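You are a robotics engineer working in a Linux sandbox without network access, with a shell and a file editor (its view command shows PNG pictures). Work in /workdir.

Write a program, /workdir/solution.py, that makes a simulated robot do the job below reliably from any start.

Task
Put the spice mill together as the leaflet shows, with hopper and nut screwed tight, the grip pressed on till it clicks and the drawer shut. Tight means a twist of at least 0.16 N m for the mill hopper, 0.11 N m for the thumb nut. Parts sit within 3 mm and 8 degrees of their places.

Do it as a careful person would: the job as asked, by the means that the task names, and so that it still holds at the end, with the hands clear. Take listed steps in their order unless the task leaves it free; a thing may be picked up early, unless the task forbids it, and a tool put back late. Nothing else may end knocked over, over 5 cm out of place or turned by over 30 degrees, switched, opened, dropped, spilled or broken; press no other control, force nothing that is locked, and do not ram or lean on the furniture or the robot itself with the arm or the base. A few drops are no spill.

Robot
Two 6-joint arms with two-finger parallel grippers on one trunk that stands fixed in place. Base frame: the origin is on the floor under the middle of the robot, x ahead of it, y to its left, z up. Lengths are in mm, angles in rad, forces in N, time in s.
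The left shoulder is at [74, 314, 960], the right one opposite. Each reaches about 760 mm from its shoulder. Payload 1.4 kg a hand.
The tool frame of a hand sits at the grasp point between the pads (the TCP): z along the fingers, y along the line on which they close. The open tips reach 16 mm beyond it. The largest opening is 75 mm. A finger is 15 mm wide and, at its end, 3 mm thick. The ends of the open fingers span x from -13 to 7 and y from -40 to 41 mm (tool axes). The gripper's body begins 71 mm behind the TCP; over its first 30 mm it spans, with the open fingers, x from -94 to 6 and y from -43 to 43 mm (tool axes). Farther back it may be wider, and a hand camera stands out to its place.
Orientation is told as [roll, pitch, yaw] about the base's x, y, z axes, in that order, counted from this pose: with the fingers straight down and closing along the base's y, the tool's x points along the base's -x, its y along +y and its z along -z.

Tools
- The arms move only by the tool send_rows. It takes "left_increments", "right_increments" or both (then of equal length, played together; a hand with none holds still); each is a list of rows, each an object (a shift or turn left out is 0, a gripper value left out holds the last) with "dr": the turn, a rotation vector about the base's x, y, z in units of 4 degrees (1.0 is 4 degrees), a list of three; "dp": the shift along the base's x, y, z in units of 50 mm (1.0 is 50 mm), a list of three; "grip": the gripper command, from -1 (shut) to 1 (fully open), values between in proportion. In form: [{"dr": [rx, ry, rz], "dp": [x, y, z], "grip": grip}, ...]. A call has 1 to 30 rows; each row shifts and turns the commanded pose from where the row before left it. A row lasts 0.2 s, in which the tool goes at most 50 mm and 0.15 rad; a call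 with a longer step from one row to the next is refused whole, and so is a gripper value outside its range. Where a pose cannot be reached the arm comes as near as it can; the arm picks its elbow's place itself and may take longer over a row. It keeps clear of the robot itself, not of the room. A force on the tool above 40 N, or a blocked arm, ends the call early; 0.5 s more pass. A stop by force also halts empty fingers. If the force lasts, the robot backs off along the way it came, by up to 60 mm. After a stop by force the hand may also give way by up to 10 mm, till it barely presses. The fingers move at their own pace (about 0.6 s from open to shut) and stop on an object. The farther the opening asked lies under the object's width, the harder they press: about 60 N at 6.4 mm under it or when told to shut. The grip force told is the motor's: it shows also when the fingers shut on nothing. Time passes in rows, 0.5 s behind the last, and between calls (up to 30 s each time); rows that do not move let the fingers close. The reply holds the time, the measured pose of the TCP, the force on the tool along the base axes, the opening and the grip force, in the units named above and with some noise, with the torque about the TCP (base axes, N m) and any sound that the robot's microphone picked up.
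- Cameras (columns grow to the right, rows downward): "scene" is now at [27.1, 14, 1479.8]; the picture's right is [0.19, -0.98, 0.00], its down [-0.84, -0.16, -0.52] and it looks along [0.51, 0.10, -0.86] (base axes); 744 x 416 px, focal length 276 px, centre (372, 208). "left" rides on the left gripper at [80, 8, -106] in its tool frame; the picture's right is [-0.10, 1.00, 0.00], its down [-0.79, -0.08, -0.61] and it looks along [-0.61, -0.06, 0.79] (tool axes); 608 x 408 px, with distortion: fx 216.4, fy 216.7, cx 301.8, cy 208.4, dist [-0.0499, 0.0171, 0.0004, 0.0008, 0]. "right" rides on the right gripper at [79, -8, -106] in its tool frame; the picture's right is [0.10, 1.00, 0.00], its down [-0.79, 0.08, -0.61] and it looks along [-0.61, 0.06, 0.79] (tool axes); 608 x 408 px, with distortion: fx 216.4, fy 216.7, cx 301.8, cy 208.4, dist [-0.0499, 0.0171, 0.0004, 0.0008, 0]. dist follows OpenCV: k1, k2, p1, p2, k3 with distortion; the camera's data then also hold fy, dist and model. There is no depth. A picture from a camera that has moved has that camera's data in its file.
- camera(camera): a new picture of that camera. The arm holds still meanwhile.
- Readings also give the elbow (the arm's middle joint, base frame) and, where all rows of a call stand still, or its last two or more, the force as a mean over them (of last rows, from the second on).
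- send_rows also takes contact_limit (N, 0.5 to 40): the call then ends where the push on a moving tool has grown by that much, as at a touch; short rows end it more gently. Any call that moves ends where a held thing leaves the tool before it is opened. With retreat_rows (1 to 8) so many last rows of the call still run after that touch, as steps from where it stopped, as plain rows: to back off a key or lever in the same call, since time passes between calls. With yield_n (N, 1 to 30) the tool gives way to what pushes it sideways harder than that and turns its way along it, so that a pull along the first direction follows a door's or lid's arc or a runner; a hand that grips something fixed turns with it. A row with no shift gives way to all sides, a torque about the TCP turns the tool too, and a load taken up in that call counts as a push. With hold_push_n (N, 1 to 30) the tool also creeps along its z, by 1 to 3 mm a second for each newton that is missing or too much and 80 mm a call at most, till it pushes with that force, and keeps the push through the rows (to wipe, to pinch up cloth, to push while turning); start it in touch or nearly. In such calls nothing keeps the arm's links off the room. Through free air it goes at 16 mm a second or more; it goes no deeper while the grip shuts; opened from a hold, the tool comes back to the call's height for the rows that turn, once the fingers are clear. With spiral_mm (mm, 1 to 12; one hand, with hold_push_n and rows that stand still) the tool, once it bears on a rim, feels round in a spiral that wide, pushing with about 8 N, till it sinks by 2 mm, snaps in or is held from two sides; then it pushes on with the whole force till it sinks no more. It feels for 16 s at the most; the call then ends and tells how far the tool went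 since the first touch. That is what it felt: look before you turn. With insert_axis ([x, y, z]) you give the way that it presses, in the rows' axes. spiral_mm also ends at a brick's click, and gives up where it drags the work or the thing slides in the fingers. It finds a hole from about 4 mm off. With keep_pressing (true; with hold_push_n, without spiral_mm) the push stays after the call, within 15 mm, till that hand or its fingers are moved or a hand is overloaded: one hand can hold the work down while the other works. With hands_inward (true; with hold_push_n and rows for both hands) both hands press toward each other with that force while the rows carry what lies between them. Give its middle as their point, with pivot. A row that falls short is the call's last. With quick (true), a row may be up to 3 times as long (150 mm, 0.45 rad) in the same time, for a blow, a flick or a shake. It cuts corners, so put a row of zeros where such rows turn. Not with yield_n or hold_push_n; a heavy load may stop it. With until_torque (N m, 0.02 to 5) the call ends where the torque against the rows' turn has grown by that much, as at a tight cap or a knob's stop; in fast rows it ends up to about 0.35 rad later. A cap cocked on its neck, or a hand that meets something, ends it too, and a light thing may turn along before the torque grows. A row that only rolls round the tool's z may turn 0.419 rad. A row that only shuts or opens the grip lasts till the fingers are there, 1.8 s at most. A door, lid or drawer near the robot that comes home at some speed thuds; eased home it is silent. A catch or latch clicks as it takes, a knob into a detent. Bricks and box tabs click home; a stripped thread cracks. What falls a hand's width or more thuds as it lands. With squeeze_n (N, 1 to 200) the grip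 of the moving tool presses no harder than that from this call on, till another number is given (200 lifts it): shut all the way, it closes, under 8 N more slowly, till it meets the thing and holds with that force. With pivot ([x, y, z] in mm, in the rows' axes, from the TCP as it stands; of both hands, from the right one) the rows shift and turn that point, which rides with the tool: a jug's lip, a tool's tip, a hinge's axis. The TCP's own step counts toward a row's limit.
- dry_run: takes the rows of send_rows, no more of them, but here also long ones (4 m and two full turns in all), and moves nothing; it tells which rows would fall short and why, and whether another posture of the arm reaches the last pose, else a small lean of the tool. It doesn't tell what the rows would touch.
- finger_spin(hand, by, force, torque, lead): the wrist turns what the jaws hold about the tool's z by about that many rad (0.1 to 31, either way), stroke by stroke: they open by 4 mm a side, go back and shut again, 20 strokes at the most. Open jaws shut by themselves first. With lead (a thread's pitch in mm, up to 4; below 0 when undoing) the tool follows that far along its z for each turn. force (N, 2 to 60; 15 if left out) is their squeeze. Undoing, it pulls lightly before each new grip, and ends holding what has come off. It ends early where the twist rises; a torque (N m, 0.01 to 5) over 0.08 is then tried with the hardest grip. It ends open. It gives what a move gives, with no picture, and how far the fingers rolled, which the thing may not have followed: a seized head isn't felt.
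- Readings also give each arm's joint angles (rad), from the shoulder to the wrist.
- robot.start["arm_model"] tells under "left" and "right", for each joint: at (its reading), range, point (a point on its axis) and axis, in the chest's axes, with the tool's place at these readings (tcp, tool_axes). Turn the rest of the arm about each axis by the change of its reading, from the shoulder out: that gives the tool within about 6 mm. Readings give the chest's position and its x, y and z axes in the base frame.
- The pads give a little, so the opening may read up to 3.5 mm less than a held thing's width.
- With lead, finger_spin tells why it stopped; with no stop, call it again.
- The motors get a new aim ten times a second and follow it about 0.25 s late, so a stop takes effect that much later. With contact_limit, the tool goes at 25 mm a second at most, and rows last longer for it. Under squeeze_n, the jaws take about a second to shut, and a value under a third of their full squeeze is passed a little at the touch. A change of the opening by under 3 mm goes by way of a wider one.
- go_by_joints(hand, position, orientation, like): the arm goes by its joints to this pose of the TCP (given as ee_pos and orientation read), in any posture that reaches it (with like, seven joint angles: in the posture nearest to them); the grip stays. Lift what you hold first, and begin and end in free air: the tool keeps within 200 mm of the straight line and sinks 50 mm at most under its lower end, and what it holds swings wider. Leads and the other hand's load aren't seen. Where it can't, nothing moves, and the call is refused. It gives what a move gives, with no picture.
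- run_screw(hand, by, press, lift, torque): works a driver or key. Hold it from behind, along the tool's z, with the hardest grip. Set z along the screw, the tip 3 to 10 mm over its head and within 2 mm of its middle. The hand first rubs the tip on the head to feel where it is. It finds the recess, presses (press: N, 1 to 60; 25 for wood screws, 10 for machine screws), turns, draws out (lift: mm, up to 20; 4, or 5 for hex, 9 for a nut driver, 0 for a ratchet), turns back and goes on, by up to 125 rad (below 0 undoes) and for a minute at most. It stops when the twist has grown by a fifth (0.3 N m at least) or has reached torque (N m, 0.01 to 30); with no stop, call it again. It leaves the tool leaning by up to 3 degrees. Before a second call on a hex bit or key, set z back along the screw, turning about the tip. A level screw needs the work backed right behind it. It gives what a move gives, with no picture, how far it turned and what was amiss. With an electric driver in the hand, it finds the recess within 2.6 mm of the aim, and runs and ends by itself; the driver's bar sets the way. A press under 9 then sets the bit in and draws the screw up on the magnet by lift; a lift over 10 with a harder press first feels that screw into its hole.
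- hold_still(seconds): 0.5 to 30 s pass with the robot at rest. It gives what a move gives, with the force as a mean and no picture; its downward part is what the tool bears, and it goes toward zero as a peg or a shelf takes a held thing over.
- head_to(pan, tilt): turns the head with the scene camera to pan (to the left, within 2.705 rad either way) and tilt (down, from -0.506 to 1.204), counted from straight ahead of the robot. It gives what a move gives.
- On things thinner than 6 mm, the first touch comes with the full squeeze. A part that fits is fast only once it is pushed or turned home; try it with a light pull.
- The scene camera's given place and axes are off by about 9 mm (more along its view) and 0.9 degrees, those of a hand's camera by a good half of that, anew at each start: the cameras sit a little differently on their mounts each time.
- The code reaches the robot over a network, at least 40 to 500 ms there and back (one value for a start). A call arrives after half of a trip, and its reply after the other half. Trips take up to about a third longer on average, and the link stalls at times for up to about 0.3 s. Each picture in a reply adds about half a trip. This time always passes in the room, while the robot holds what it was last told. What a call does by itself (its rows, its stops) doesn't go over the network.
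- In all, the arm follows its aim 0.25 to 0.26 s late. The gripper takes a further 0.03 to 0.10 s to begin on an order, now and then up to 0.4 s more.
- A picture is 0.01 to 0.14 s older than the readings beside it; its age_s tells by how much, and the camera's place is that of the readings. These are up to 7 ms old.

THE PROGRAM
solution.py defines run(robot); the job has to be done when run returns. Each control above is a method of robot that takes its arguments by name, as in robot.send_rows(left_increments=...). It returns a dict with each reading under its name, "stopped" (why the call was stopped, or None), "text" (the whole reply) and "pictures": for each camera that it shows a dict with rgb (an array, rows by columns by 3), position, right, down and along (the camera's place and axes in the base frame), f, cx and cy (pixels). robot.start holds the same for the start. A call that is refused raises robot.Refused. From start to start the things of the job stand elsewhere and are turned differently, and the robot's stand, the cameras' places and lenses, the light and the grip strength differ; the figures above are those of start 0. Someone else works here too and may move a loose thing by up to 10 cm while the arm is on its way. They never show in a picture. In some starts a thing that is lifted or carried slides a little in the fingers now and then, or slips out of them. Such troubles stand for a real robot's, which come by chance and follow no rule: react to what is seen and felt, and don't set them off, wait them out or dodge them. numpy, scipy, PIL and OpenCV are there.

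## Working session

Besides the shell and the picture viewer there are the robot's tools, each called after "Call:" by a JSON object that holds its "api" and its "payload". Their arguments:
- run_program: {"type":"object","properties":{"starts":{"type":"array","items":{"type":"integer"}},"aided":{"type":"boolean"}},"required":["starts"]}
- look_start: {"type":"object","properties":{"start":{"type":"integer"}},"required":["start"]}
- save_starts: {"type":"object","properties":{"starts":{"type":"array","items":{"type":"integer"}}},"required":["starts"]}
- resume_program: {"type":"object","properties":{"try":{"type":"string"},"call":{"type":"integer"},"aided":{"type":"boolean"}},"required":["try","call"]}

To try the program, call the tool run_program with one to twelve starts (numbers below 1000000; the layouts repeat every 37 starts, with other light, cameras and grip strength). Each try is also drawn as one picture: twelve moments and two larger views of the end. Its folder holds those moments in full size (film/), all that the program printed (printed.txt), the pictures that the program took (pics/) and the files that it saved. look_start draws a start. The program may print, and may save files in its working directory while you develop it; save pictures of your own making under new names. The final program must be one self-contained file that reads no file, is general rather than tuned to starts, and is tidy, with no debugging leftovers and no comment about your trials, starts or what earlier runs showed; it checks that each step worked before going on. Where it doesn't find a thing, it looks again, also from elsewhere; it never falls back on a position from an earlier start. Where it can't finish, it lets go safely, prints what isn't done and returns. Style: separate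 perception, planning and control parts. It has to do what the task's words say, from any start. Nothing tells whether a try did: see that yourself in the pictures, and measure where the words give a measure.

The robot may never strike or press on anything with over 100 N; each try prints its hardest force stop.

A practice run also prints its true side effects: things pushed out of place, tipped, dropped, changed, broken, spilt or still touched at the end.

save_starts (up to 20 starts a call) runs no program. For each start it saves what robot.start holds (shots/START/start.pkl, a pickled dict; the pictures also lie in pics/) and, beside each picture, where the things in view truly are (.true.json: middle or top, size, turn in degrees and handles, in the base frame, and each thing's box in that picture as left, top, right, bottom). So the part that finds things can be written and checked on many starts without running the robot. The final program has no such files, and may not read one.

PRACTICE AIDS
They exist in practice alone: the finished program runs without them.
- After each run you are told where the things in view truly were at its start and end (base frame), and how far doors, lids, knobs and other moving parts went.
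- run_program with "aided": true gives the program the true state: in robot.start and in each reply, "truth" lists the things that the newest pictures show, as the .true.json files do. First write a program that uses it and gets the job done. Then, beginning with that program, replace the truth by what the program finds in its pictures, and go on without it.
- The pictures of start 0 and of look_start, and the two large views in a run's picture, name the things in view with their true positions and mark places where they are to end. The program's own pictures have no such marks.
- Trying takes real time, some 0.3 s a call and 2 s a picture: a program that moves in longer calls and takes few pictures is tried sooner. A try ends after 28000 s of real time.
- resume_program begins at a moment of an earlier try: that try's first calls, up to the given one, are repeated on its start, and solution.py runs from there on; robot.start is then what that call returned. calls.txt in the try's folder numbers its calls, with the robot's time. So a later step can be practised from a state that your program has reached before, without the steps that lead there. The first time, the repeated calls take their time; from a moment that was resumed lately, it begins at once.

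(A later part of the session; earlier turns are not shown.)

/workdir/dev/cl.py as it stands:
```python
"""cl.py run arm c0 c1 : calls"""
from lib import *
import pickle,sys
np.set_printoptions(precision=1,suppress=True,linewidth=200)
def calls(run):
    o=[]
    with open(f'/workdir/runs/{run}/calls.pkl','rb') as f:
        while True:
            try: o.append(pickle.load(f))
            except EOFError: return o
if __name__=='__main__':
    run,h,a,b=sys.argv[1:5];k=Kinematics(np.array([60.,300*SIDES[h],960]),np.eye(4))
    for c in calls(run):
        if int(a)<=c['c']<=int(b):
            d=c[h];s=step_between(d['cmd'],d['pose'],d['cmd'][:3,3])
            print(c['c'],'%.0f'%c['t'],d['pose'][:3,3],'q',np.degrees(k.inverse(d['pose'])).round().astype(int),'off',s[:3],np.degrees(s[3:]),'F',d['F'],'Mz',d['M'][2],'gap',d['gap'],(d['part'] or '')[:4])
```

```bash
cd /workdir; grep -h "leaflet" runs/041*/log.txt | cut -c3-80 | tr '\n' ';'; echo; for s in 387; do echo == $s; grep -v '^[23]' runs/041_start$s/log.txt | cut -c3-220 | grep -B9 -A7 "SETBACK"; done
```

```text
 109s c44 #15 leaflet 0.85 [218.   1. -12.];  98s c44 #15 leaflet 0.88 [221.  10. -12.]; 106s c44 #15 leaflet 0.88 [220.   5. -12.]; 101s c43 #15 leaflet 0.88 [222.  21. -12.]; 108s c45 #15 leaflet 0.86 [219. -16. -12.]; 101s c44 #15 leaflet 0.88 [225.   4. -12.];  96s c44 #15 leaflet 0.87 [222.   9. -12.]; 101s c44 #15 leaflet 0.88 [225.   8. -12.];  99s c45 #15 leaflet 0.88 [218.   9. -12.]; 108s c44 #15 leaflet 0.87 [224.   5. -12.]; 106s c45 #15 leaflet 0.88 [222.  -5. -12.]; 103s c44 #15 leaflet 0.89 [214.   7. -12.];
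== 387
 101s c43 #15 find cover 0.76 (0.76) at [273. 452. 762.] tilt 0 |true err [-4.3  2.7  0.3] tilt 0
 101s c43 #15 find crank 0.64 (0.83) at [531.  30. 766.] tilt 0 |true err [-1.7 -2.5 -0. ] tilt 0 dyaw -0.1
 101s c43 #15 find collar 0.82 (0.78) at [262. 143. 757.] tilt 0 |true err [-3.4  0.8  0.4] tilt 0
 101s c43 #15 find thumb nut 0.71 (0.66) at [ 466. -148.  750.] tilt 0 |true err [ 0.3 -4.3  0.3] tilt 180
 101s c43 #15 find grip 0.84 (0.81) at [292. 262. 772.] tilt 0 |true err [-3.4  2.1  0.5] tilt 0
 101s c43 #15 find ring burr 0.74 (0.70) at [526. 486. 764.] tilt 0 |true err [ 2.8  4.4 -0.4] tilt 0
 101s c44 #16 MOVE collar left ASIDE hold (0, 0, 8) pitch 30>30 gap 47 cost 3.6 to [349. 330. 752.]
 139s c47 #17 close collar 0.80 (0.79) at [265. 138. 758.] tilt 0 |true err [-1.3 -4.8  0.9] tilt 0
 144s c50 #17 STOP stopped in row 3 (left hand): the force on the tool passed its limit at 40 N (the readings are from after the stop); the commanded pose is now the measured one heard None
 144s c50 #17 SETBACK the left arm stopped: stopped in row 3 (left hand): the force on the tool passed its limit at 40 N (the readings are from after the stop); the commanded pose is now the measured one
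 152s c54 #18 MOVE collar left ASIDE hold (0, 0, 8) pitch 30>30 gap 47 cost 3.6 to [349. 330. 752.]
 160s c57 #19 close collar 0.81 (0.79) at [265. 138. 758.] tilt 0 |true err [-1.3 -4.5  1.2] tilt 0
 167s c62 #19 picked gap 27.6 miss [-0.   0.4  2. ]
 169s c63 #19 VICTIM None
 174s c66 #20 held 0.77 [-0.2  0.1  0.5] [0.  1.2 0. ]; wide 0.77 [-0.3  0.2  0.5] [0.9 1.5 0.2] |true err [4.3 2.4 0.7] tilt 0 own tilt 1.4
 184s c72 #21 MOVE grip left ASIDE hold (0, 0, 29) pitch 30>30 gap 46 cost 3.4 to [304. 290. 752.]
 190s c75 #22 close grip 0.79 (0.73) at [295. 258. 773.] tilt 0 |true err [-0.7 -1.3  1.7] tilt 0
--
 354s c181 #37 held 0.63 [-2.  -0.   3.3] [ 0.4  0.5 -0. ]; wide 0.65 [ 1.7 -0.1  2.6] [0.5 5.6 0.1] |true err [ 0.9 -1.8  3.2] tilt 0 own tilt 0.7
 354s c181 #37 mill 0.74 [ 0.  -1.7  1.4] [-0.01  0.02  0.  ]
 359s c184 #37   lower (0, 0): 0.7 F [-1.0, 1.2, 5.0]
 363s c187 #38 mill 0.75 [ 0.2 -1.7  1.6] [ 0.02  0.03 -0.06]
 363s c187 #38 VERIFY spindle 0.49 off [0.6 0.5 0.6] tilt 0.3 |true foot 68.0 (seat 68.3) tilt 0
 368s c190 #39 MOVE hopper left mount hold (0, 0, 38) pitch 30>30 gap 75 cost 1.5 to [447. 212. 829.]
 374s c193 #40 close hopper 0.78 (0.72) at [393. 528. 780.] tilt 0 |true err [2.5 3.3 2.8] tilt 0
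 379s c196 #40 picked gap 57.0 miss [-0.6  0.  -0.5]
 381s c197 #40 STOP stopped in row 4 (left hand): the held thing left the tool; the commanded pose is now the measured one heard None
 381s c197 #40 SETBACK the hopper slipped out of the fingers
 394s c206 #43 find hopper 0.72 (0.69) at [386. 524. 780.] tilt 0 |true err [-0.1  4.4  2.6] tilt 0
 394s c206 #43 MOVE hopper left mount hold (0, 0, 38) pitch 30>30 gap 75 cost 1.5 to [447. 212. 829.]
 399s c208 #44 close hopper 0.80 (0.74) at [388. 524. 780.] tilt 0 |true err [1.6 4.5 3.2] tilt 0
 404s c211 #44 picked gap 57.0 miss [-1.2  0.5 -0.7]
 411s c216 #45 held 0.78 [ 0.8 -0.3  0.9] [-0.2  0.4  0. ]; wide 0.78 [ 0.8 -0.4  0.9] [-0.2  0.5  0. ] |true err [ 1.9 -2.1  3.3] tilt 1 own tilt 1.0
 411s c216 #45 mill 0.77 [-0.1 -2.1  1.8] [0.04 0.   0.01]
 423s c224 #45   lower (0, 0): 5.7 F [-0.2, 0.8, 5.0]
--
 523s c266 #47 picked gap 20.6 miss [-0.  -0.3  0.6]
 530s c271 #48 held 0.74 [ 1.  -0.5 -0.3] [-0.  -0.2 -0. ]; wide 0.74 [ 1.3 -0.5 -0.5] [ 0.  -0.4 -0.1] |true err [ 1.8 -1.3  2.6] tilt 0 own tilt 0.3
 530s c271 #48 mill 0.69 [ 1.2 -1.2  2.2] [ 0.08  0.15 -0.38]
 537s c275 #48   lower (0, 0): -0.6 F [-2.0, -0.2, 4.1]
 541s c278 #49 mill 0.67 [ 1.4 -0.1  2.5] [ 0.1   0.26 -0.33]
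 541s c278 #49 VERIFY cover 0.72 off [-0.   0.2  0.2] tilt 0.7 |true foot 122.0 (seat 122.5) tilt 0
 546s c281 #50 MOVE collar left mount hold (0, 0, 8) pitch 30>30 gap 47 cost 0.2 to [447. 212. 895.]
 553s c284 #51 close collar 0.78 (0.78) at [351. 328. 757.] tilt 0 |true err [4.1 1.  0.2] tilt 0
 558s c287 #51 STOP stopped in row 3 (left hand): the force on the tool passed its limit at 40 N (the readings are from after the stop); the commanded pose is now the measured one heard None
 558s c287 #51 SETBACK the left arm stopped: stopped in row 3 (left hand): the force on the tool passed its limit at 40 N (the readings are from after the stop); the commanded pose is now the measured one
 565s c291 #52 MOVE collar left mount hold (0, 0, 8) pitch 30>30 gap 47 cost 0.2 to [447. 212. 895.]
 572s c294 #53 close collar 0.78 (0.78) at [351. 328. 757.] tilt 0 |true err [3.9 0.8 0.3] tilt 0
 579s c299 #53 picked gap 27.6 miss [-0.2  0.2  2.1]
 586s c304 #54 held 0.77 [-3.6 -0.4  0.2] [-0.3  2.  -0. ]; wide 0.77 [-3.3 -0.6  0. ] [-0.3  2.4  0.2] |true err [ 2.6 -1.1  2.1] tilt 0 own tilt 2.1
 586s c304 #54 mill 0.70 [ 1.2 -1.   1.8] [-0.02  0.2  -0.35]
 591s c307 #54   lower (0, 0): 0.2 F [-1.5, 0.6, 3.5]
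 595s c310 #55 mill 0.66 [ 1.4 -1.1  2.5] [ 0.06  0.28 -0.59]
--
 708s c367 #63   square 1.70: 7.0
 712s c368 #63   square 0.00: 0.3
 716s c372 #64 mill 0.70 [-0.7 -0.6  1.5] [ 0.17 -0.14 -0.28]
 716s c372 #64 VERIFY crank 0.51 off [-0.4  0.1  1.1] tilt 5.4 |true foot 149.0 (seat 156.3) tilt 5
 716s c372 #64 crank seen 0.52 (0.60) turn 5.5 pin [ 69.6   6.7 150.6] |true 5
 722s c374 #65 MOVE thumb nut left mount hold (0, 0, 10) pitch 30>30 gap 41 cost 1.8 to [447. 212. 922.]
 732s c378 #66 close thumb nut 0.71 (0.66) at [ 465. -154.  756.] tilt 0 |true err [ -1.  -10.5   6.5] tilt 180
 738s c382 #66 picked gap 22.8 miss [-1.   0.3 -0.7]
 742s c384 #66 STOP stopped in row 8 (left hand): the held thing left the tool; the commanded pose is now the measured one heard None
 742s c384 #66 SETBACK the thumb nut slipped out of the fingers
 760s c392 #69 find thumb nut 0.77 (0.81) at [489. -93. 761.] tilt 179 |true err [-1.4 -4.7 -0.7] tilt 180
 760s c392 #69 MOVE thumb nut left ASIDE hold (0, 0, 10) pitch 45>-135 gap 41 cost 10.7 to [311. 485. 766.]
 776s c397 #70 close thumb nut 0.76 (0.78) at [489. -97. 765.] tilt 178 |true err [-1.6 -8.6  3.1] tilt 180
 784s c403 #70 picked gap 22.8 miss [ 0.1 -1.1  0.7]
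 795s c407 #71 held 0.63 [-4.8 -0.4  1. ] [ 0.   0.7 -0.3]; wide 0.68 [-6.2 -0.6 -5.8] [-0.1  8.9 -4.2] |true err [-3.1  3.3  3.4] tilt 101 own tilt 101.2
 801s c412 #72 close thumb nut 0.77 (0.70) at [309. 486. 769.] tilt 102 |true err [-2.3  2.5  6.3] tilt 90
 805s c414 #73 MOVE thumb nut left mount hold (0, 0, 10) pitch -42>60 gap 41 cost 5.6 to [447. 212. 922.]
```

```bash
cd /workdir; for s in 378 381 405; do echo == $s; grep -v '^[23]' runs/041_start$s/log.txt | cut -c3-200 | grep -B5 -A3 "SETBACK"; done; grep -v '^[23]' runs/041_start395/log.txt | cut -c3-200 | tail -22
```

```text
== 378
 179s c77 #22 MOVE drawer right mount hold (0, 10, 26) pitch 30>30 gap 74 cost 0.2 to [356.  -9. 763.]
 186s c80 #23 close drawer 0.77 (0.71) at [ 550. -234.  772.] tilt 0 |true err [-0.2  1.1 -1.7] tilt 0 dyaw 0.5
 190s c83 #23 picked gap 55.9 miss [-0.1 -0.7  0.5]
 200s c91 #24 held 0.35 [-3.8  0.4  3. ] [ 0.5 -1.5  0.1]; wide 0.72 [ -7.1  -0.7 -20.7] [ 0.6 16.4 -1.7] |true err [ 3.4  1.6 25.2] tilt 16 dyaw -0.0 own tilt 1.3
 200s c91 #24 mill 0.69 [0.6 0.3 0.1] [ 0.04  0.15 -0.4 ]
 203s c93 #24 SETBACK something is in the right hand's way
 209s c97 #25 held 0.72 [ 1.3  0.8 -0.6] [-0.3  0.4  1.4]; wide 0.72 [ 1.4  0.9 -0.6] [-0.3  0.3  1.6] |true err [1.7 2.1 1.9] tilt 1 dyaw -0.6 own tilt 0.8
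 220s c104 #26 MOVE drawer right mount hold (0, 10, 26) pitch 30>30 gap 74 cost 0.1 to [356.  -9. 763.]
 228s c107 #27 close drawer 0.74 (0.72) at [370.   4. 775.] tilt 0 |true err [-0.9  2.6  1.5] tilt 0 dyaw -0.4
 232s c110 #27 picked gap 56.2 miss [-0.6 -0.   0.3]
 240s c117 #28 held 0.39 [1.3 0.4 1.4] [0.4 3.7 0.6]; wide 0.74 [  1.1   0.6 -14.9] [-0.6  4.8  0.7] |true err [ 0.6 -0.4 18.1] tilt 4 dyaw -0.7 own tilt 3.3
 240s c117 #28 mill 0.76 [2.1 0.  0.3] [-0.07  0.13  0.22]
 243s c119 #28 SETBACK something is in the right hand's way
 248s c123 #29 held 0.76 [-0.2 -0.2 -0.5] [-0.2  0.8  0.1]; wide 0.77 [-0.2 -0.2 -0.5] [-0.2  0.8  0.1] |true err [0.8 1.6 2.5] tilt 1 dyaw 0.3 own tilt 1.0
 258s c129 #30 MOVE drawer right mount hold (0, 10, 26) pitch 30>30 gap 74 cost 3.4 to [356.  -9. 763.]
 266s c132 #31 close drawer 0.73 (0.69) at [366.   3. 775.] tilt 0 |true err [-2.6  1.2  0.9] tilt 0 dyaw 0.0
--
 567s c311 #52 mill 0.73 [-0.8  0.   2.1] [ 0.29  0.13 -0.53]
 567s c311 #52 VERIFY collar 0.67 off [ 0.2 -0.6  0.3] tilt 1.5 |true foot 143.0 (seat 143.3) tilt 0
 574s c314 #53 MOVE crank right ASIDE hold (24, 0, 8) pitch 30>30 gap 29 cost 6.3 to [ 339. -221.  752.]
 582s c317 #54 close crank 0.70 (0.79) at [ 455. -354.  753.] tilt 0 |true err [-1.4  0.1 -0.8] tilt 0 dyaw -0.1
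 589s c322 #54 picked gap 10.7 miss [ 0.1 -0.1  0.2]
 590s c323 #54 SETBACK the crank slipped out of the fingers
 603s c332 #57 find crank 0.61 (0.77) at [ 451. -390.  752.] tilt 89 |true err [-2.2 -1.4  0.9] tilt 90 dyaw -0.5
 603s c332 #57 MOVE crank right ASIDE hold (35, 0, 5) pitch 27>-150 gap 26 cost 18.2 to [ 481. -208.  763.]
 611s c335 #58 close crank 0.60 (0.79) at [ 452. -391.  751.] tilt 90 |true err [-2.1 -2.3  0.4] tilt 90 dyaw -0.5
== 381
 419s c196 #34   lower (0, 0): -0.7 F [-1.1, 1.9, 3.6]
 423s c199 #35 mill 0.71 [-0.8  0.2  3.2] [ 0.23 -0.1   0.03]
 423s c199 #35 VERIFY cover 0.79 off [-0.7 -0.7  0.1] tilt 0.2 |true foot 122.0 (seat 122.5) tilt 0
 429s c202 #36 MOVE collar left mount hold (0, 0, 8) pitch 30>30 gap 47 cost 0.1 to [417.  23. 895.]
 436s c205 #37 close collar 0.85 (0.85) at [365. 130. 758.] tilt 0 |true err [-0.4 -1.6  0.5] tilt 0
 442s c209 #37 SETBACK the fingers shut to 0.0 mm on the collar
 450s c213 #38 GONE collar
 457s c216 #39 mill 0.75 [-0.6  0.5  2.3] [ 0.17  0.01 -0.25]
 457s c216 #39 on mill? collar 0.01 [ 2.1  0.3 -5.1]
== 405
 446s c205 #40   lower (0, 0): -1.1 F [-3.1, 2.1, 1.1]
 448s c208 #41 mill 0.71 [-0.9  0.1  2.6] [0.19 0.25 0.11]
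 448s c208 #41 VERIFY cover 0.74 off [-0.3 -0.1  0.4] tilt 1.3 |true foot 122.0 (seat 122.5) tilt 0
 454s c211 #42 MOVE collar left mount hold (0, 0, 8) pitch 19>60 gap 47 cost 2.3 to [446.  63. 895.]
 461s c214 #43 close collar 0.81 (0.86) at [569. 356. 755.] tilt 48 |true err [-5.9  2.9  2.4] tilt 45
 467s c219 #43 SETBACK the fingers met something on their way down
 473s c222 #44 MOVE collar left mount hold (0, 0, 8) pitch 13>60 gap 47 cost 1.8 to [446.  63. 895.]
 480s c225 #45 close collar 0.80 (0.85) at [570. 356. 755.] tilt 47 |true err [-4.6  3.1  2.3] tilt 45
 488s c232 #45 picked gap 27.6 miss [ 1.5 -0.1  1.6]
1047s c541 #65 crank seen 0.41 (0.63) turn 171.4 pin [-69.4  10.4 155.9] |true 171 lean cover[0. 1.] ollar[0. 1.] b nut[-1. -0.]  grip[11. 69.] z 938.0
1052s c542 #65 swung to 250.9
1052s c543 #66 mill 0.74 [-2.2  0.1  2. ] [-0.12  0.17 -0.01]
1052s c543 #66 crank seen 0.47 (0.62) turn -111.0 pin [-25.1 -65.7 155.2] |true -111 lean cover[-1. -0.] ollar[-1. -0.] b nut[-2. -0.]  grip[-67.  25.] z 937.0
1055s c544 #66 swung to -106.7
1055s c545 #67 mill 0.75 [-1.8  0.1  1.6] [-0.14  0.18 -0.27]
1055s c545 #67 crank seen 0.48 (0.61) turn -107.1 pin [-20.6 -67.5 154.5] |true -107 lean cover[-1. -0.] ollar[-1. -0.] b nut[-3. -0.]  grip[-70.  20.] z 937.0
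1059s c547 #67 SWING right p60 from -107
1072s c552 #68 mill 0.70 [ 0.5 -0.   2. ] [ 0.11  0.18 -0.4 ]
1072s c552 #68 crank seen 0.17 (0.30) turn -79.2 pin [ 12.9 -68.7 156.7] |true -107 lean cover[-1. -0.] ollar[-2. -0.] b nut[-3.  1.]  grip[-70.  22.] z 936.0
1078s c556 #68 picked gap 26.4 miss [0.6 0.1 1.1]
1078s c557 #69 mill 0.72 [-1.7 -1.   2.6] [ 0.13  0.11 -1.  ]
1078s c557 #69 crank seen 0.31 (0.36) turn -107.6 pin [-21.4 -66.6 154.1] |true -108 lean cover[-1. -0.] ollar[-2. -0.] b nut[-3.  1.]  grip[-69.  23.] z 936.0
1085s c558 #69 swung to -6.8
1085s c559 #70 mill 0.73 [-0.5 -2.9  0.8] [ 0.01 -0.09 -0.48]
1085s c559 #70 crank seen 0.30 (0.40) turn -9.5 pin [ 68.9 -11.5 155.2] |true -10 lean cover[-1. -0.] ollar[-1. -0.] b nut[ 0. -1.]  grip[-12. -70.] z 937.0
1088s c560 #70 swung to -3.0
1088s c561 #71 mill 0.71 [-0.3 -3.   0.8] [ 0.04 -0.07 -0.52]
1088s c561 #71 crank seen 0.30 (0.40) turn -5.7 pin [ 69.4  -7.2 155.7] |true -6 lean cover[-1. -0.] ollar[-1. -0.] b nut[ 0. -1.]  grip[ -8. -70.] z 937.0
1102s c567 #72 mill 0.71 [-1.4  0.9  1.7] [ 0.11 -0.   -0.55]
1102s c567 #72 INSPECT drawer 0.63 out 1.5
1110s c569 #72 END lean cover[-1. -0.] ollar[-1. -0.] b nut[-1. -1.]  grip[ -8. -71.] z 937.0 cpu 143 rss 270
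```

```bash
cd /workdir/dev; python3 cl.py 041_start387 left 46 51;python3 cl.py 041_start387 left 58 62; python3 cl.py 041_start387 left 285 288; echo; python3 cl.py 041_start378 right 82 95; python3 cl.py 041_start378 right 110 121; python3 rp.py ../v/a.png 3 520 mill 041_start378:24,25,28,29,32 041_start387:17
```

```text
46 139 [254.7 143.8 814.6] q [-32  -5 153   6 -19 -36] off [-0.2  2.1  0.2] [0.4 0.  0.3] F [1.2, -0.6, 1.0] Mz -0.01 gap 50.0 
48 142 [253.5 143.6 814.1] q [-32  -5 154   6 -20 -36] off [-1.4  1.9 -0.3] [0.  0.2 0.1] F [0.3, -0.3, -0.4] Mz 0.0 gap 46.9 
49 143 [255.  136.9 788.8] q [-33   2 155  -4 -19 -35] off [-0.2  0.2  1.2] [-0.4 -0.3  0.1] F [-0.5, -0.2, 1.5] Mz 0.0 gap 46.9 
50 144 [255.6 136.9 773.1] q [-33   7 156  -9 -19 -35] off [-0.9 -0.4  4.6] [-0.3 -0.2  0. ] F [0.3, 1.5, 2.0] Mz 0.02 gap 46.9 
51 146 [256.2 136.6 773.6] q [-33   7 156  -9 -19 -35] off [ 0.6 -0.3  0.5] [ 0.  -0.1 -0. ] F [-0.3, 0.6, -0.5] Mz 0.0 gap 63.0 
58 163 [258.1 138.5 814.5] q [-32  -3 152   6 -20 -37] off [ 1.1  2.4 -0.4] [0.3 0.1 0.1] F [0.5, -0.5, -0.9] Mz -0.01 gap 46.9 
59 164 [257.  135.8 790.9] q [-33   3 154  -2 -20 -36] off [1.8 0.5 1. ] [ 0.2 -0.2  0.1] F [-0.7, 0.1, 0.2] Mz -0.01 gap 46.9 
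60 165 [256.3 136.5 772.6] q [-33   8 156  -9 -20 -36] off [ 0.6 -0.1  2.6] [ 0.2 -0.1 -0. ] F [-1.3, 4.5, 13.8] Mz -0.18 gap 46.9 
61 166 [256.8 136.9 772.7] q [-33   8 156  -9 -20 -36] off [0.8 0.3 3.6] [0.3 0.1 0.2] F [-2.0, 3.0, 8.9] Mz -0.09 gap 46.9 
62 167 [256.  135.5 772.4] q [-33   8 156  -9 -20 -36] off [ 0.  -1.1  3.3] [-0.1  0.2  0.2] F [-1.2, 1.6, 7.2] Mz -0.02 gap 27.6 
285 556 [339.7 325.3 814.3] q [  4   0 150  -1   4   9] off [-0.6  0.9 -0.3] [-0.   0.4  0.4] F [1.2, -0.2, -0.4] Mz -0.02 gap 47.2 
286 557 [342.3 320.9 788.7] q [  3   6 152 -10   5  10] off [ 1.  -0.4  1.5] [-0.2 -0.1  0.6] F [-0.5, -0.3, 0.9] Mz 0.02 gap 47.2 
287 558 [342.1 321.1 772.5] q [  3  11 153 -15   5   9] off [ 1.1 -2.3  4.5] [-0.3 -0.1  0.7] F [-0.5, -0.1, 0.5] Mz 0.01 gap 47.2 
288 560 [342.1 321.1 772.6] q [  3  11 153 -15   5  10] off [0.  0.  0.1] [-0.1 -0.   0.1] F [0.2, -0.3, -0.8] Mz 0.01 gap 63.3 

82 188 [ 541.3 -258.8  778.2] q [ 1 49 82 34 24 58] off [0.5 0.3 3.7] [-0.1 -0.4 -0.5] F [0.5, -0.2, 0.6] Mz -0.01 gap 74.4 
83 190 [ 540.7 -258.   776.9] q [ 1 49 82 34 25 58] off [-0.1  1.1  2.4] [ 0.2 -0.3 -0.2] F [0.2, -0.4, 2.7] Mz -0.01 gap 55.9 
84 191 [ 539.6 -258.3  819.2] q [ 1 45 79 42 25 58] off [-2.9  0.2 -5.8] [-0.2  0.7 -0. ] F [1.5, -0.5, -1.2] Mz 0.0 gap 56.2 draw
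85 193 [ 551.1 -190.6  908.3] q [ 5 39 73 45 32 46] off [-1.1 -3.3 -7.1] [-0.2  0.7 -0.3] F [4.1, -2.0, -1.5] Mz 0.03 gap 56.2 draw
86 196 [338.5 -33.3 922.7] q [ 45  16  99  46 -13 -42] off [ 0.1  0.6 -3.3] [-0.4  0.5  0.3] F [0.1, -0.5, -1.4] Mz 0.03 gap 56.2 draw
87 198 [367.9 -20.4 837.8] q [ 47  26 107  24 -19 -31] off [ 0.1 -1.8  1.5] [ 0.1  0.4 -0.4] F [-0.2, -0.7, -0.6] Mz 0.0 gap 56.2 draw
88 199 [367.  -19.8 818.8] q [ 47  28 109  20 -19 -31] off [-0.9 -2.4  8. ] [-0.3  0.1 -0.5] F [-5.7, -3.5, 5.5] Mz -0.07 gap 56.2 draw
89 200 [367.1 -19.8 818.7] q [ 47  28 109  19 -19 -31] off [-1.6 -2.4 11.7] [-0.7 -0.4 -0.4] F [-4.5, -2.4, 6.3] Mz -0.14 gap 56.2 draw
90 200 [365.8 -19.9 817.4] q [ 47  28 109  20 -19 -31] off [-3.1 -2.8 14.1] [-0.7 -0.1 -0.2] F [-4.9, -2.6, 6.9] Mz -0.25 gap 56.2 draw
92 202 [355.1 -22.  804.9] q [ 52  25 125  -2 -28 -29] off [-13.   -6.4 -14. ] [-1.6  3.6  0.5] F [0.2, 1.7, -2.8] Mz -0.05 gap 56.2 draw
93 203 [354.3 -23.3 801.1] q [ 51  25 125  -3 -27 -29] off [-1.2 -2.5  4. ] [-0.3 -0.  -0.2] F [-0.1, -0.3, 1.0] Mz -0.03 gap 56.2 draw
94 204 [352.5 -22.8 834. ] q [ 52  20 122   5 -27 -29] off [-2.6 -3.5 -6.5] [-1.   0.2 -0.2] F [0.9, -1.0, -1.9] Mz 0.05 gap 56.2 draw
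95 207 [338.6  23.8 909.3] q [ 45  11 116  12  11   5] off [-0.7 -3.3 -6.5] [-0.8  0.7 -0.4] F [1.6, 0.6, -2.0] Mz -0.07 gap 56.2 draw
110 232 [370.  -26.3 778.9] q [ 38  33 113  11  16  34] off [2.1 0.1 1.5] [ 0.1 -0.1 -0.2] F [-0.6, -0.5, 0.6] Mz 0.02 gap 56.2 
111 234 [368.4 -26.6 820.9] q [ 38  27 110  20  16  34] off [-1.  -1.6 -5.9] [-0.8  0.7 -0.2] F [1.4, -0.2, -0.8] Mz 0.0 gap 56.6 draw
112 236 [341.8 -45.6 823.2] q [ 43  23 114  23   4  19] off [7. 8. 3.] [ 2.2 -1.   0. ] F [-2.3, -0.7, 0.8] Mz -0.07 gap 56.6 draw
113 238 [367.4 -20.3 835.1] q [ 47  27 107  23 -19 -31] off [-0.8 -1.8 -1. ] [-0.   0.4  0. ] F [0.6, 1.0, -0.9] Mz 0.07 gap 56.6 draw
114 239 [374.2 -14.8 820.9] q [ 47  28 109  17 -19 -31] off [ 8.4  6.2 11.9] [ 1.9 -1.9 -0.2] F [-2.7, -2.7, 3.9] Mz 0.02 gap 57.0 draw
115 240 [370.8 -15.1 816. ] q [ 47  29 109  17 -19 -31] off [10.   8.4 12.3] [ 2.1 -2.8 -0.2] F [-0.2, -0.5, 1.6] Mz 0.0 gap 57.0 draw
116 240 [370.2 -16.6 812.4] q [ 47  30 109  18 -19 -31] off [7.2 7.4 8.7] [ 1.5 -2.2 -0. ] F [-2.0, -1.0, 2.7] Mz 0.01 gap 57.0 draw
118 242 [361.4 -28.8 812. ] q [ 48  27 114  15 -21 -31] off [ 0.2 -2.9 -5.9] [-0.5  0.7 -0.3] F [2.5, 2.0, -1.5] Mz 0.01 gap 56.6 draw
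119 243 [360.9 -30.4 810.3] q [ 47  27 114  15 -21 -31] off [5.7 4.6 5.1] [ 1.3 -1.4 -0.3] F [-1.1, -0.8, 1.6] Mz 0.02 gap 56.6 draw
120 244 [354.8 -38.  845.4] q [ 47  22 111  25 -21 -31] off [-1.2 -2.4 -5.4] [-0.7  0.1 -0.1] F [-0.1, 0.0, -1.2] Mz -0.04 gap 56.6 draw
121 246 [330.2 -54.4 843.4] q [ 46  23 109  34 -12 -18] off [-0.2 -1.1 -2.8] [-0.3  0.3 -0.2] F [0.7, 0.1, -1.1] Mz 0.01 gap 56.6 draw
```

View /workdir/v/a.png

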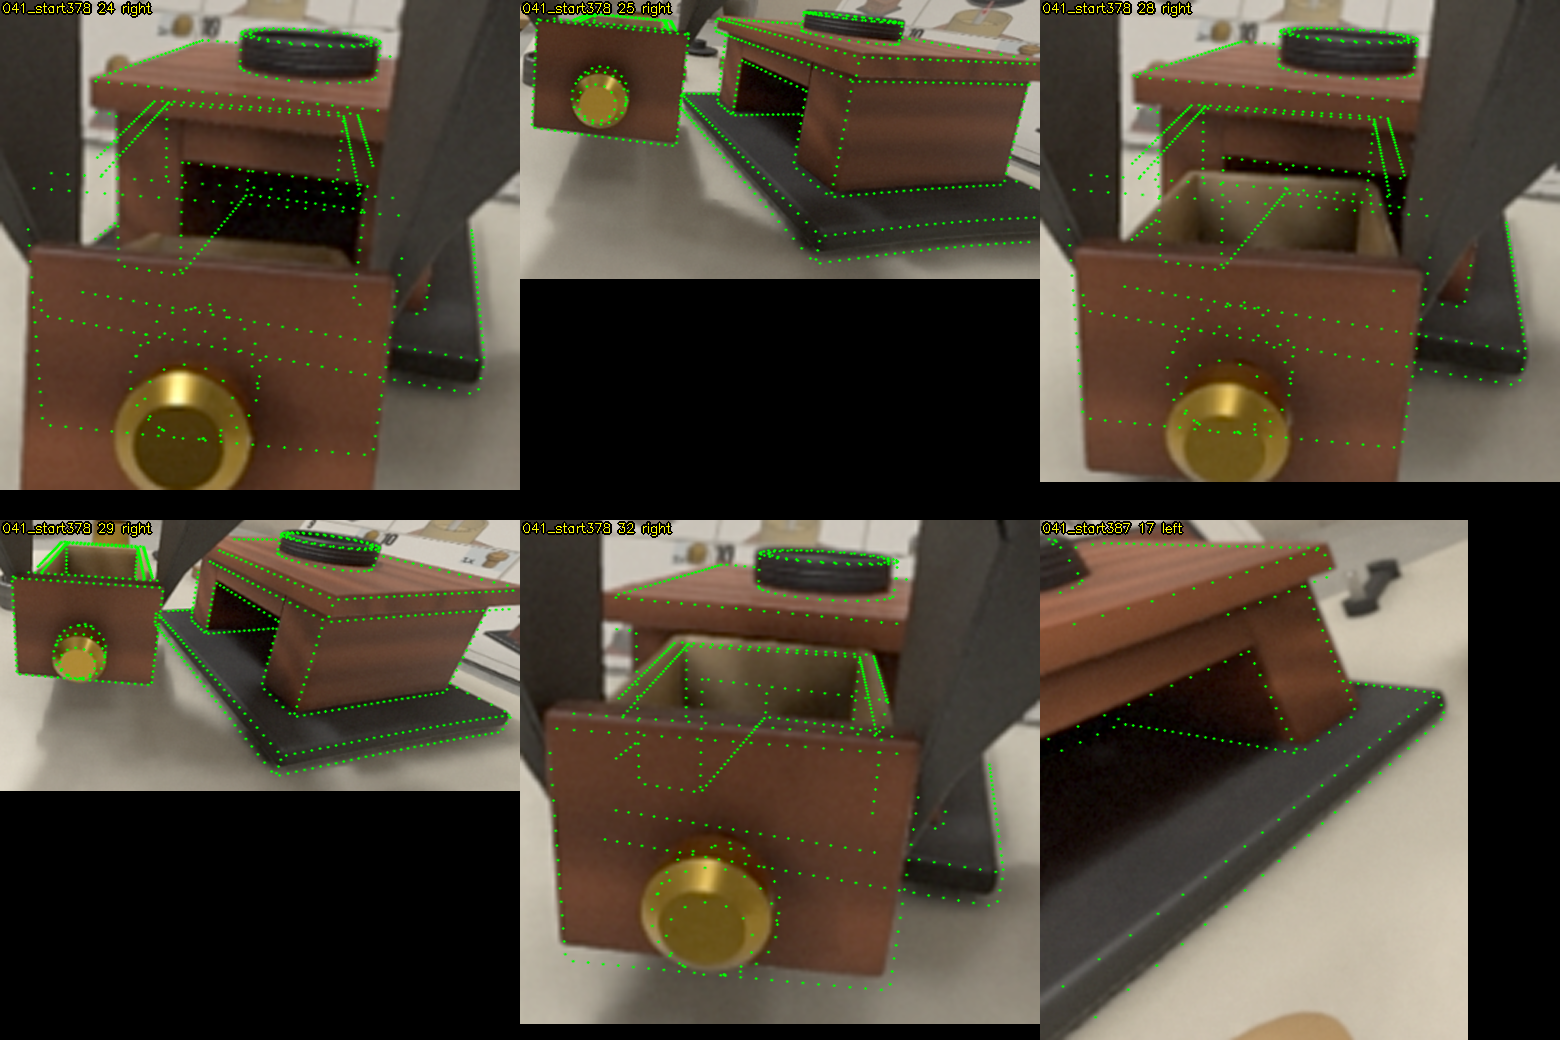

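```bash
cd /workdir; ls; wc -l src/*.py; ls runs | tail -15; grep -n "def come_down" -A45 src/p6_job.py
```

```text
build.py
dev
k0.py
mont.py
pics
runs
shots
solution.py
src
start0
tab.py
tab2.py
v
   301 src/p1_math.py
   252 src/p2_models.py
   563 src/p3_perception.py
   481 src/p4_planning.py
   324 src/p5_control.py
   947 src/p6_job.py
  2868 total
040_start367
040_start368
040_start369
041_start373
041_start378
041_start381
041_start387
041_start389
041_start392
041_start395
041_start396
041_start399
041_start401
041_start403
041_start405
544:    def come_down(arm, target, gap):
545-        """Lowers the empty hand onto a pose; gives by how much it misses that."""
546-        arm.set_gap(gap)
547-        arm.settle(shifted(target, 20 * Z), 2.0)
548-        arm.glide(target, pace=7)
549-        if 1.8 < norm((arm.pose - target)[:3, 3]) < 8:
550-            arm.learn_sag()
551-            arm.glide(target)
552-        miss = (arm.pose - target)[:3, 3]
553-        if norm(miss) > 4.5:
554-            raise Setback("the fingers met something on their way down")
555-        return miss
556-
557-    def pinch(self, arm, part, frame, grasp, higher=0.0):
558-        """Comes down on a part from above and shuts the fingers on it."""
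559-        target = shifted(frame @ grasp.frame, higher * Z)
560-        miss = self.come_down(arm, target, grasp.gap)
561-        in_tool = target[:3, :3].T @ (miss + higher * Z)
562-        arm.close_on(part, grasp.frame @ pose(in_tool * [1, 0, 1]), grasp.hold.width)
563-        arm.taken_at = arm.pose
564-        spy.picked(self.world, arm, miss)  #dev
565-
566-    def carry(self, arm, frame):
567-        """Takes the held part to a pose in free air."""
568-        part = arm.part
569-        try:
570-            self.mover.travel(arm, frame @ arm.grasp)
571-        finally:
572-            self.observer.last_seen[part] = arm.pose[:3, 3]
573-
574-    def put_down(self, arm, rest):
575-        world, part = self.world, arm.part
576-        self.carry(arm, shifted(rest, 35 * Z))
577-        self.observer.sight_held(arm, self.body.look(arm.name))
578-        target = (aligned(arm.held_pose, rest) if part.is_round else rest) @ arm.grasp
579-        if arm.kin.slack(arm.kin.inverse(target)) < 0:
580-            target = shifted(arm.pose, (BOARD_TOP - apply(arm.held_pose, part.shape.corners)[:, 2].min()) * Z)
581-        arm.settle(shifted(target, 10 * Z), 2.5)
582-        arm.glide(shifted(target, -3 * Z), pace=5)
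583-        upright = rest[2, 2] > 0.99
584-        world.loose[part] = Fit(target @ inv(arm.grasp), floor=BOARD_TOP, play=0.004 if upright else 0.1)
585-        arm.release()
586-        self.mover.rise(arm, HOVER)
587-        if not upright:
588-            self.observer.sight_lying(arm, part)
589-
```

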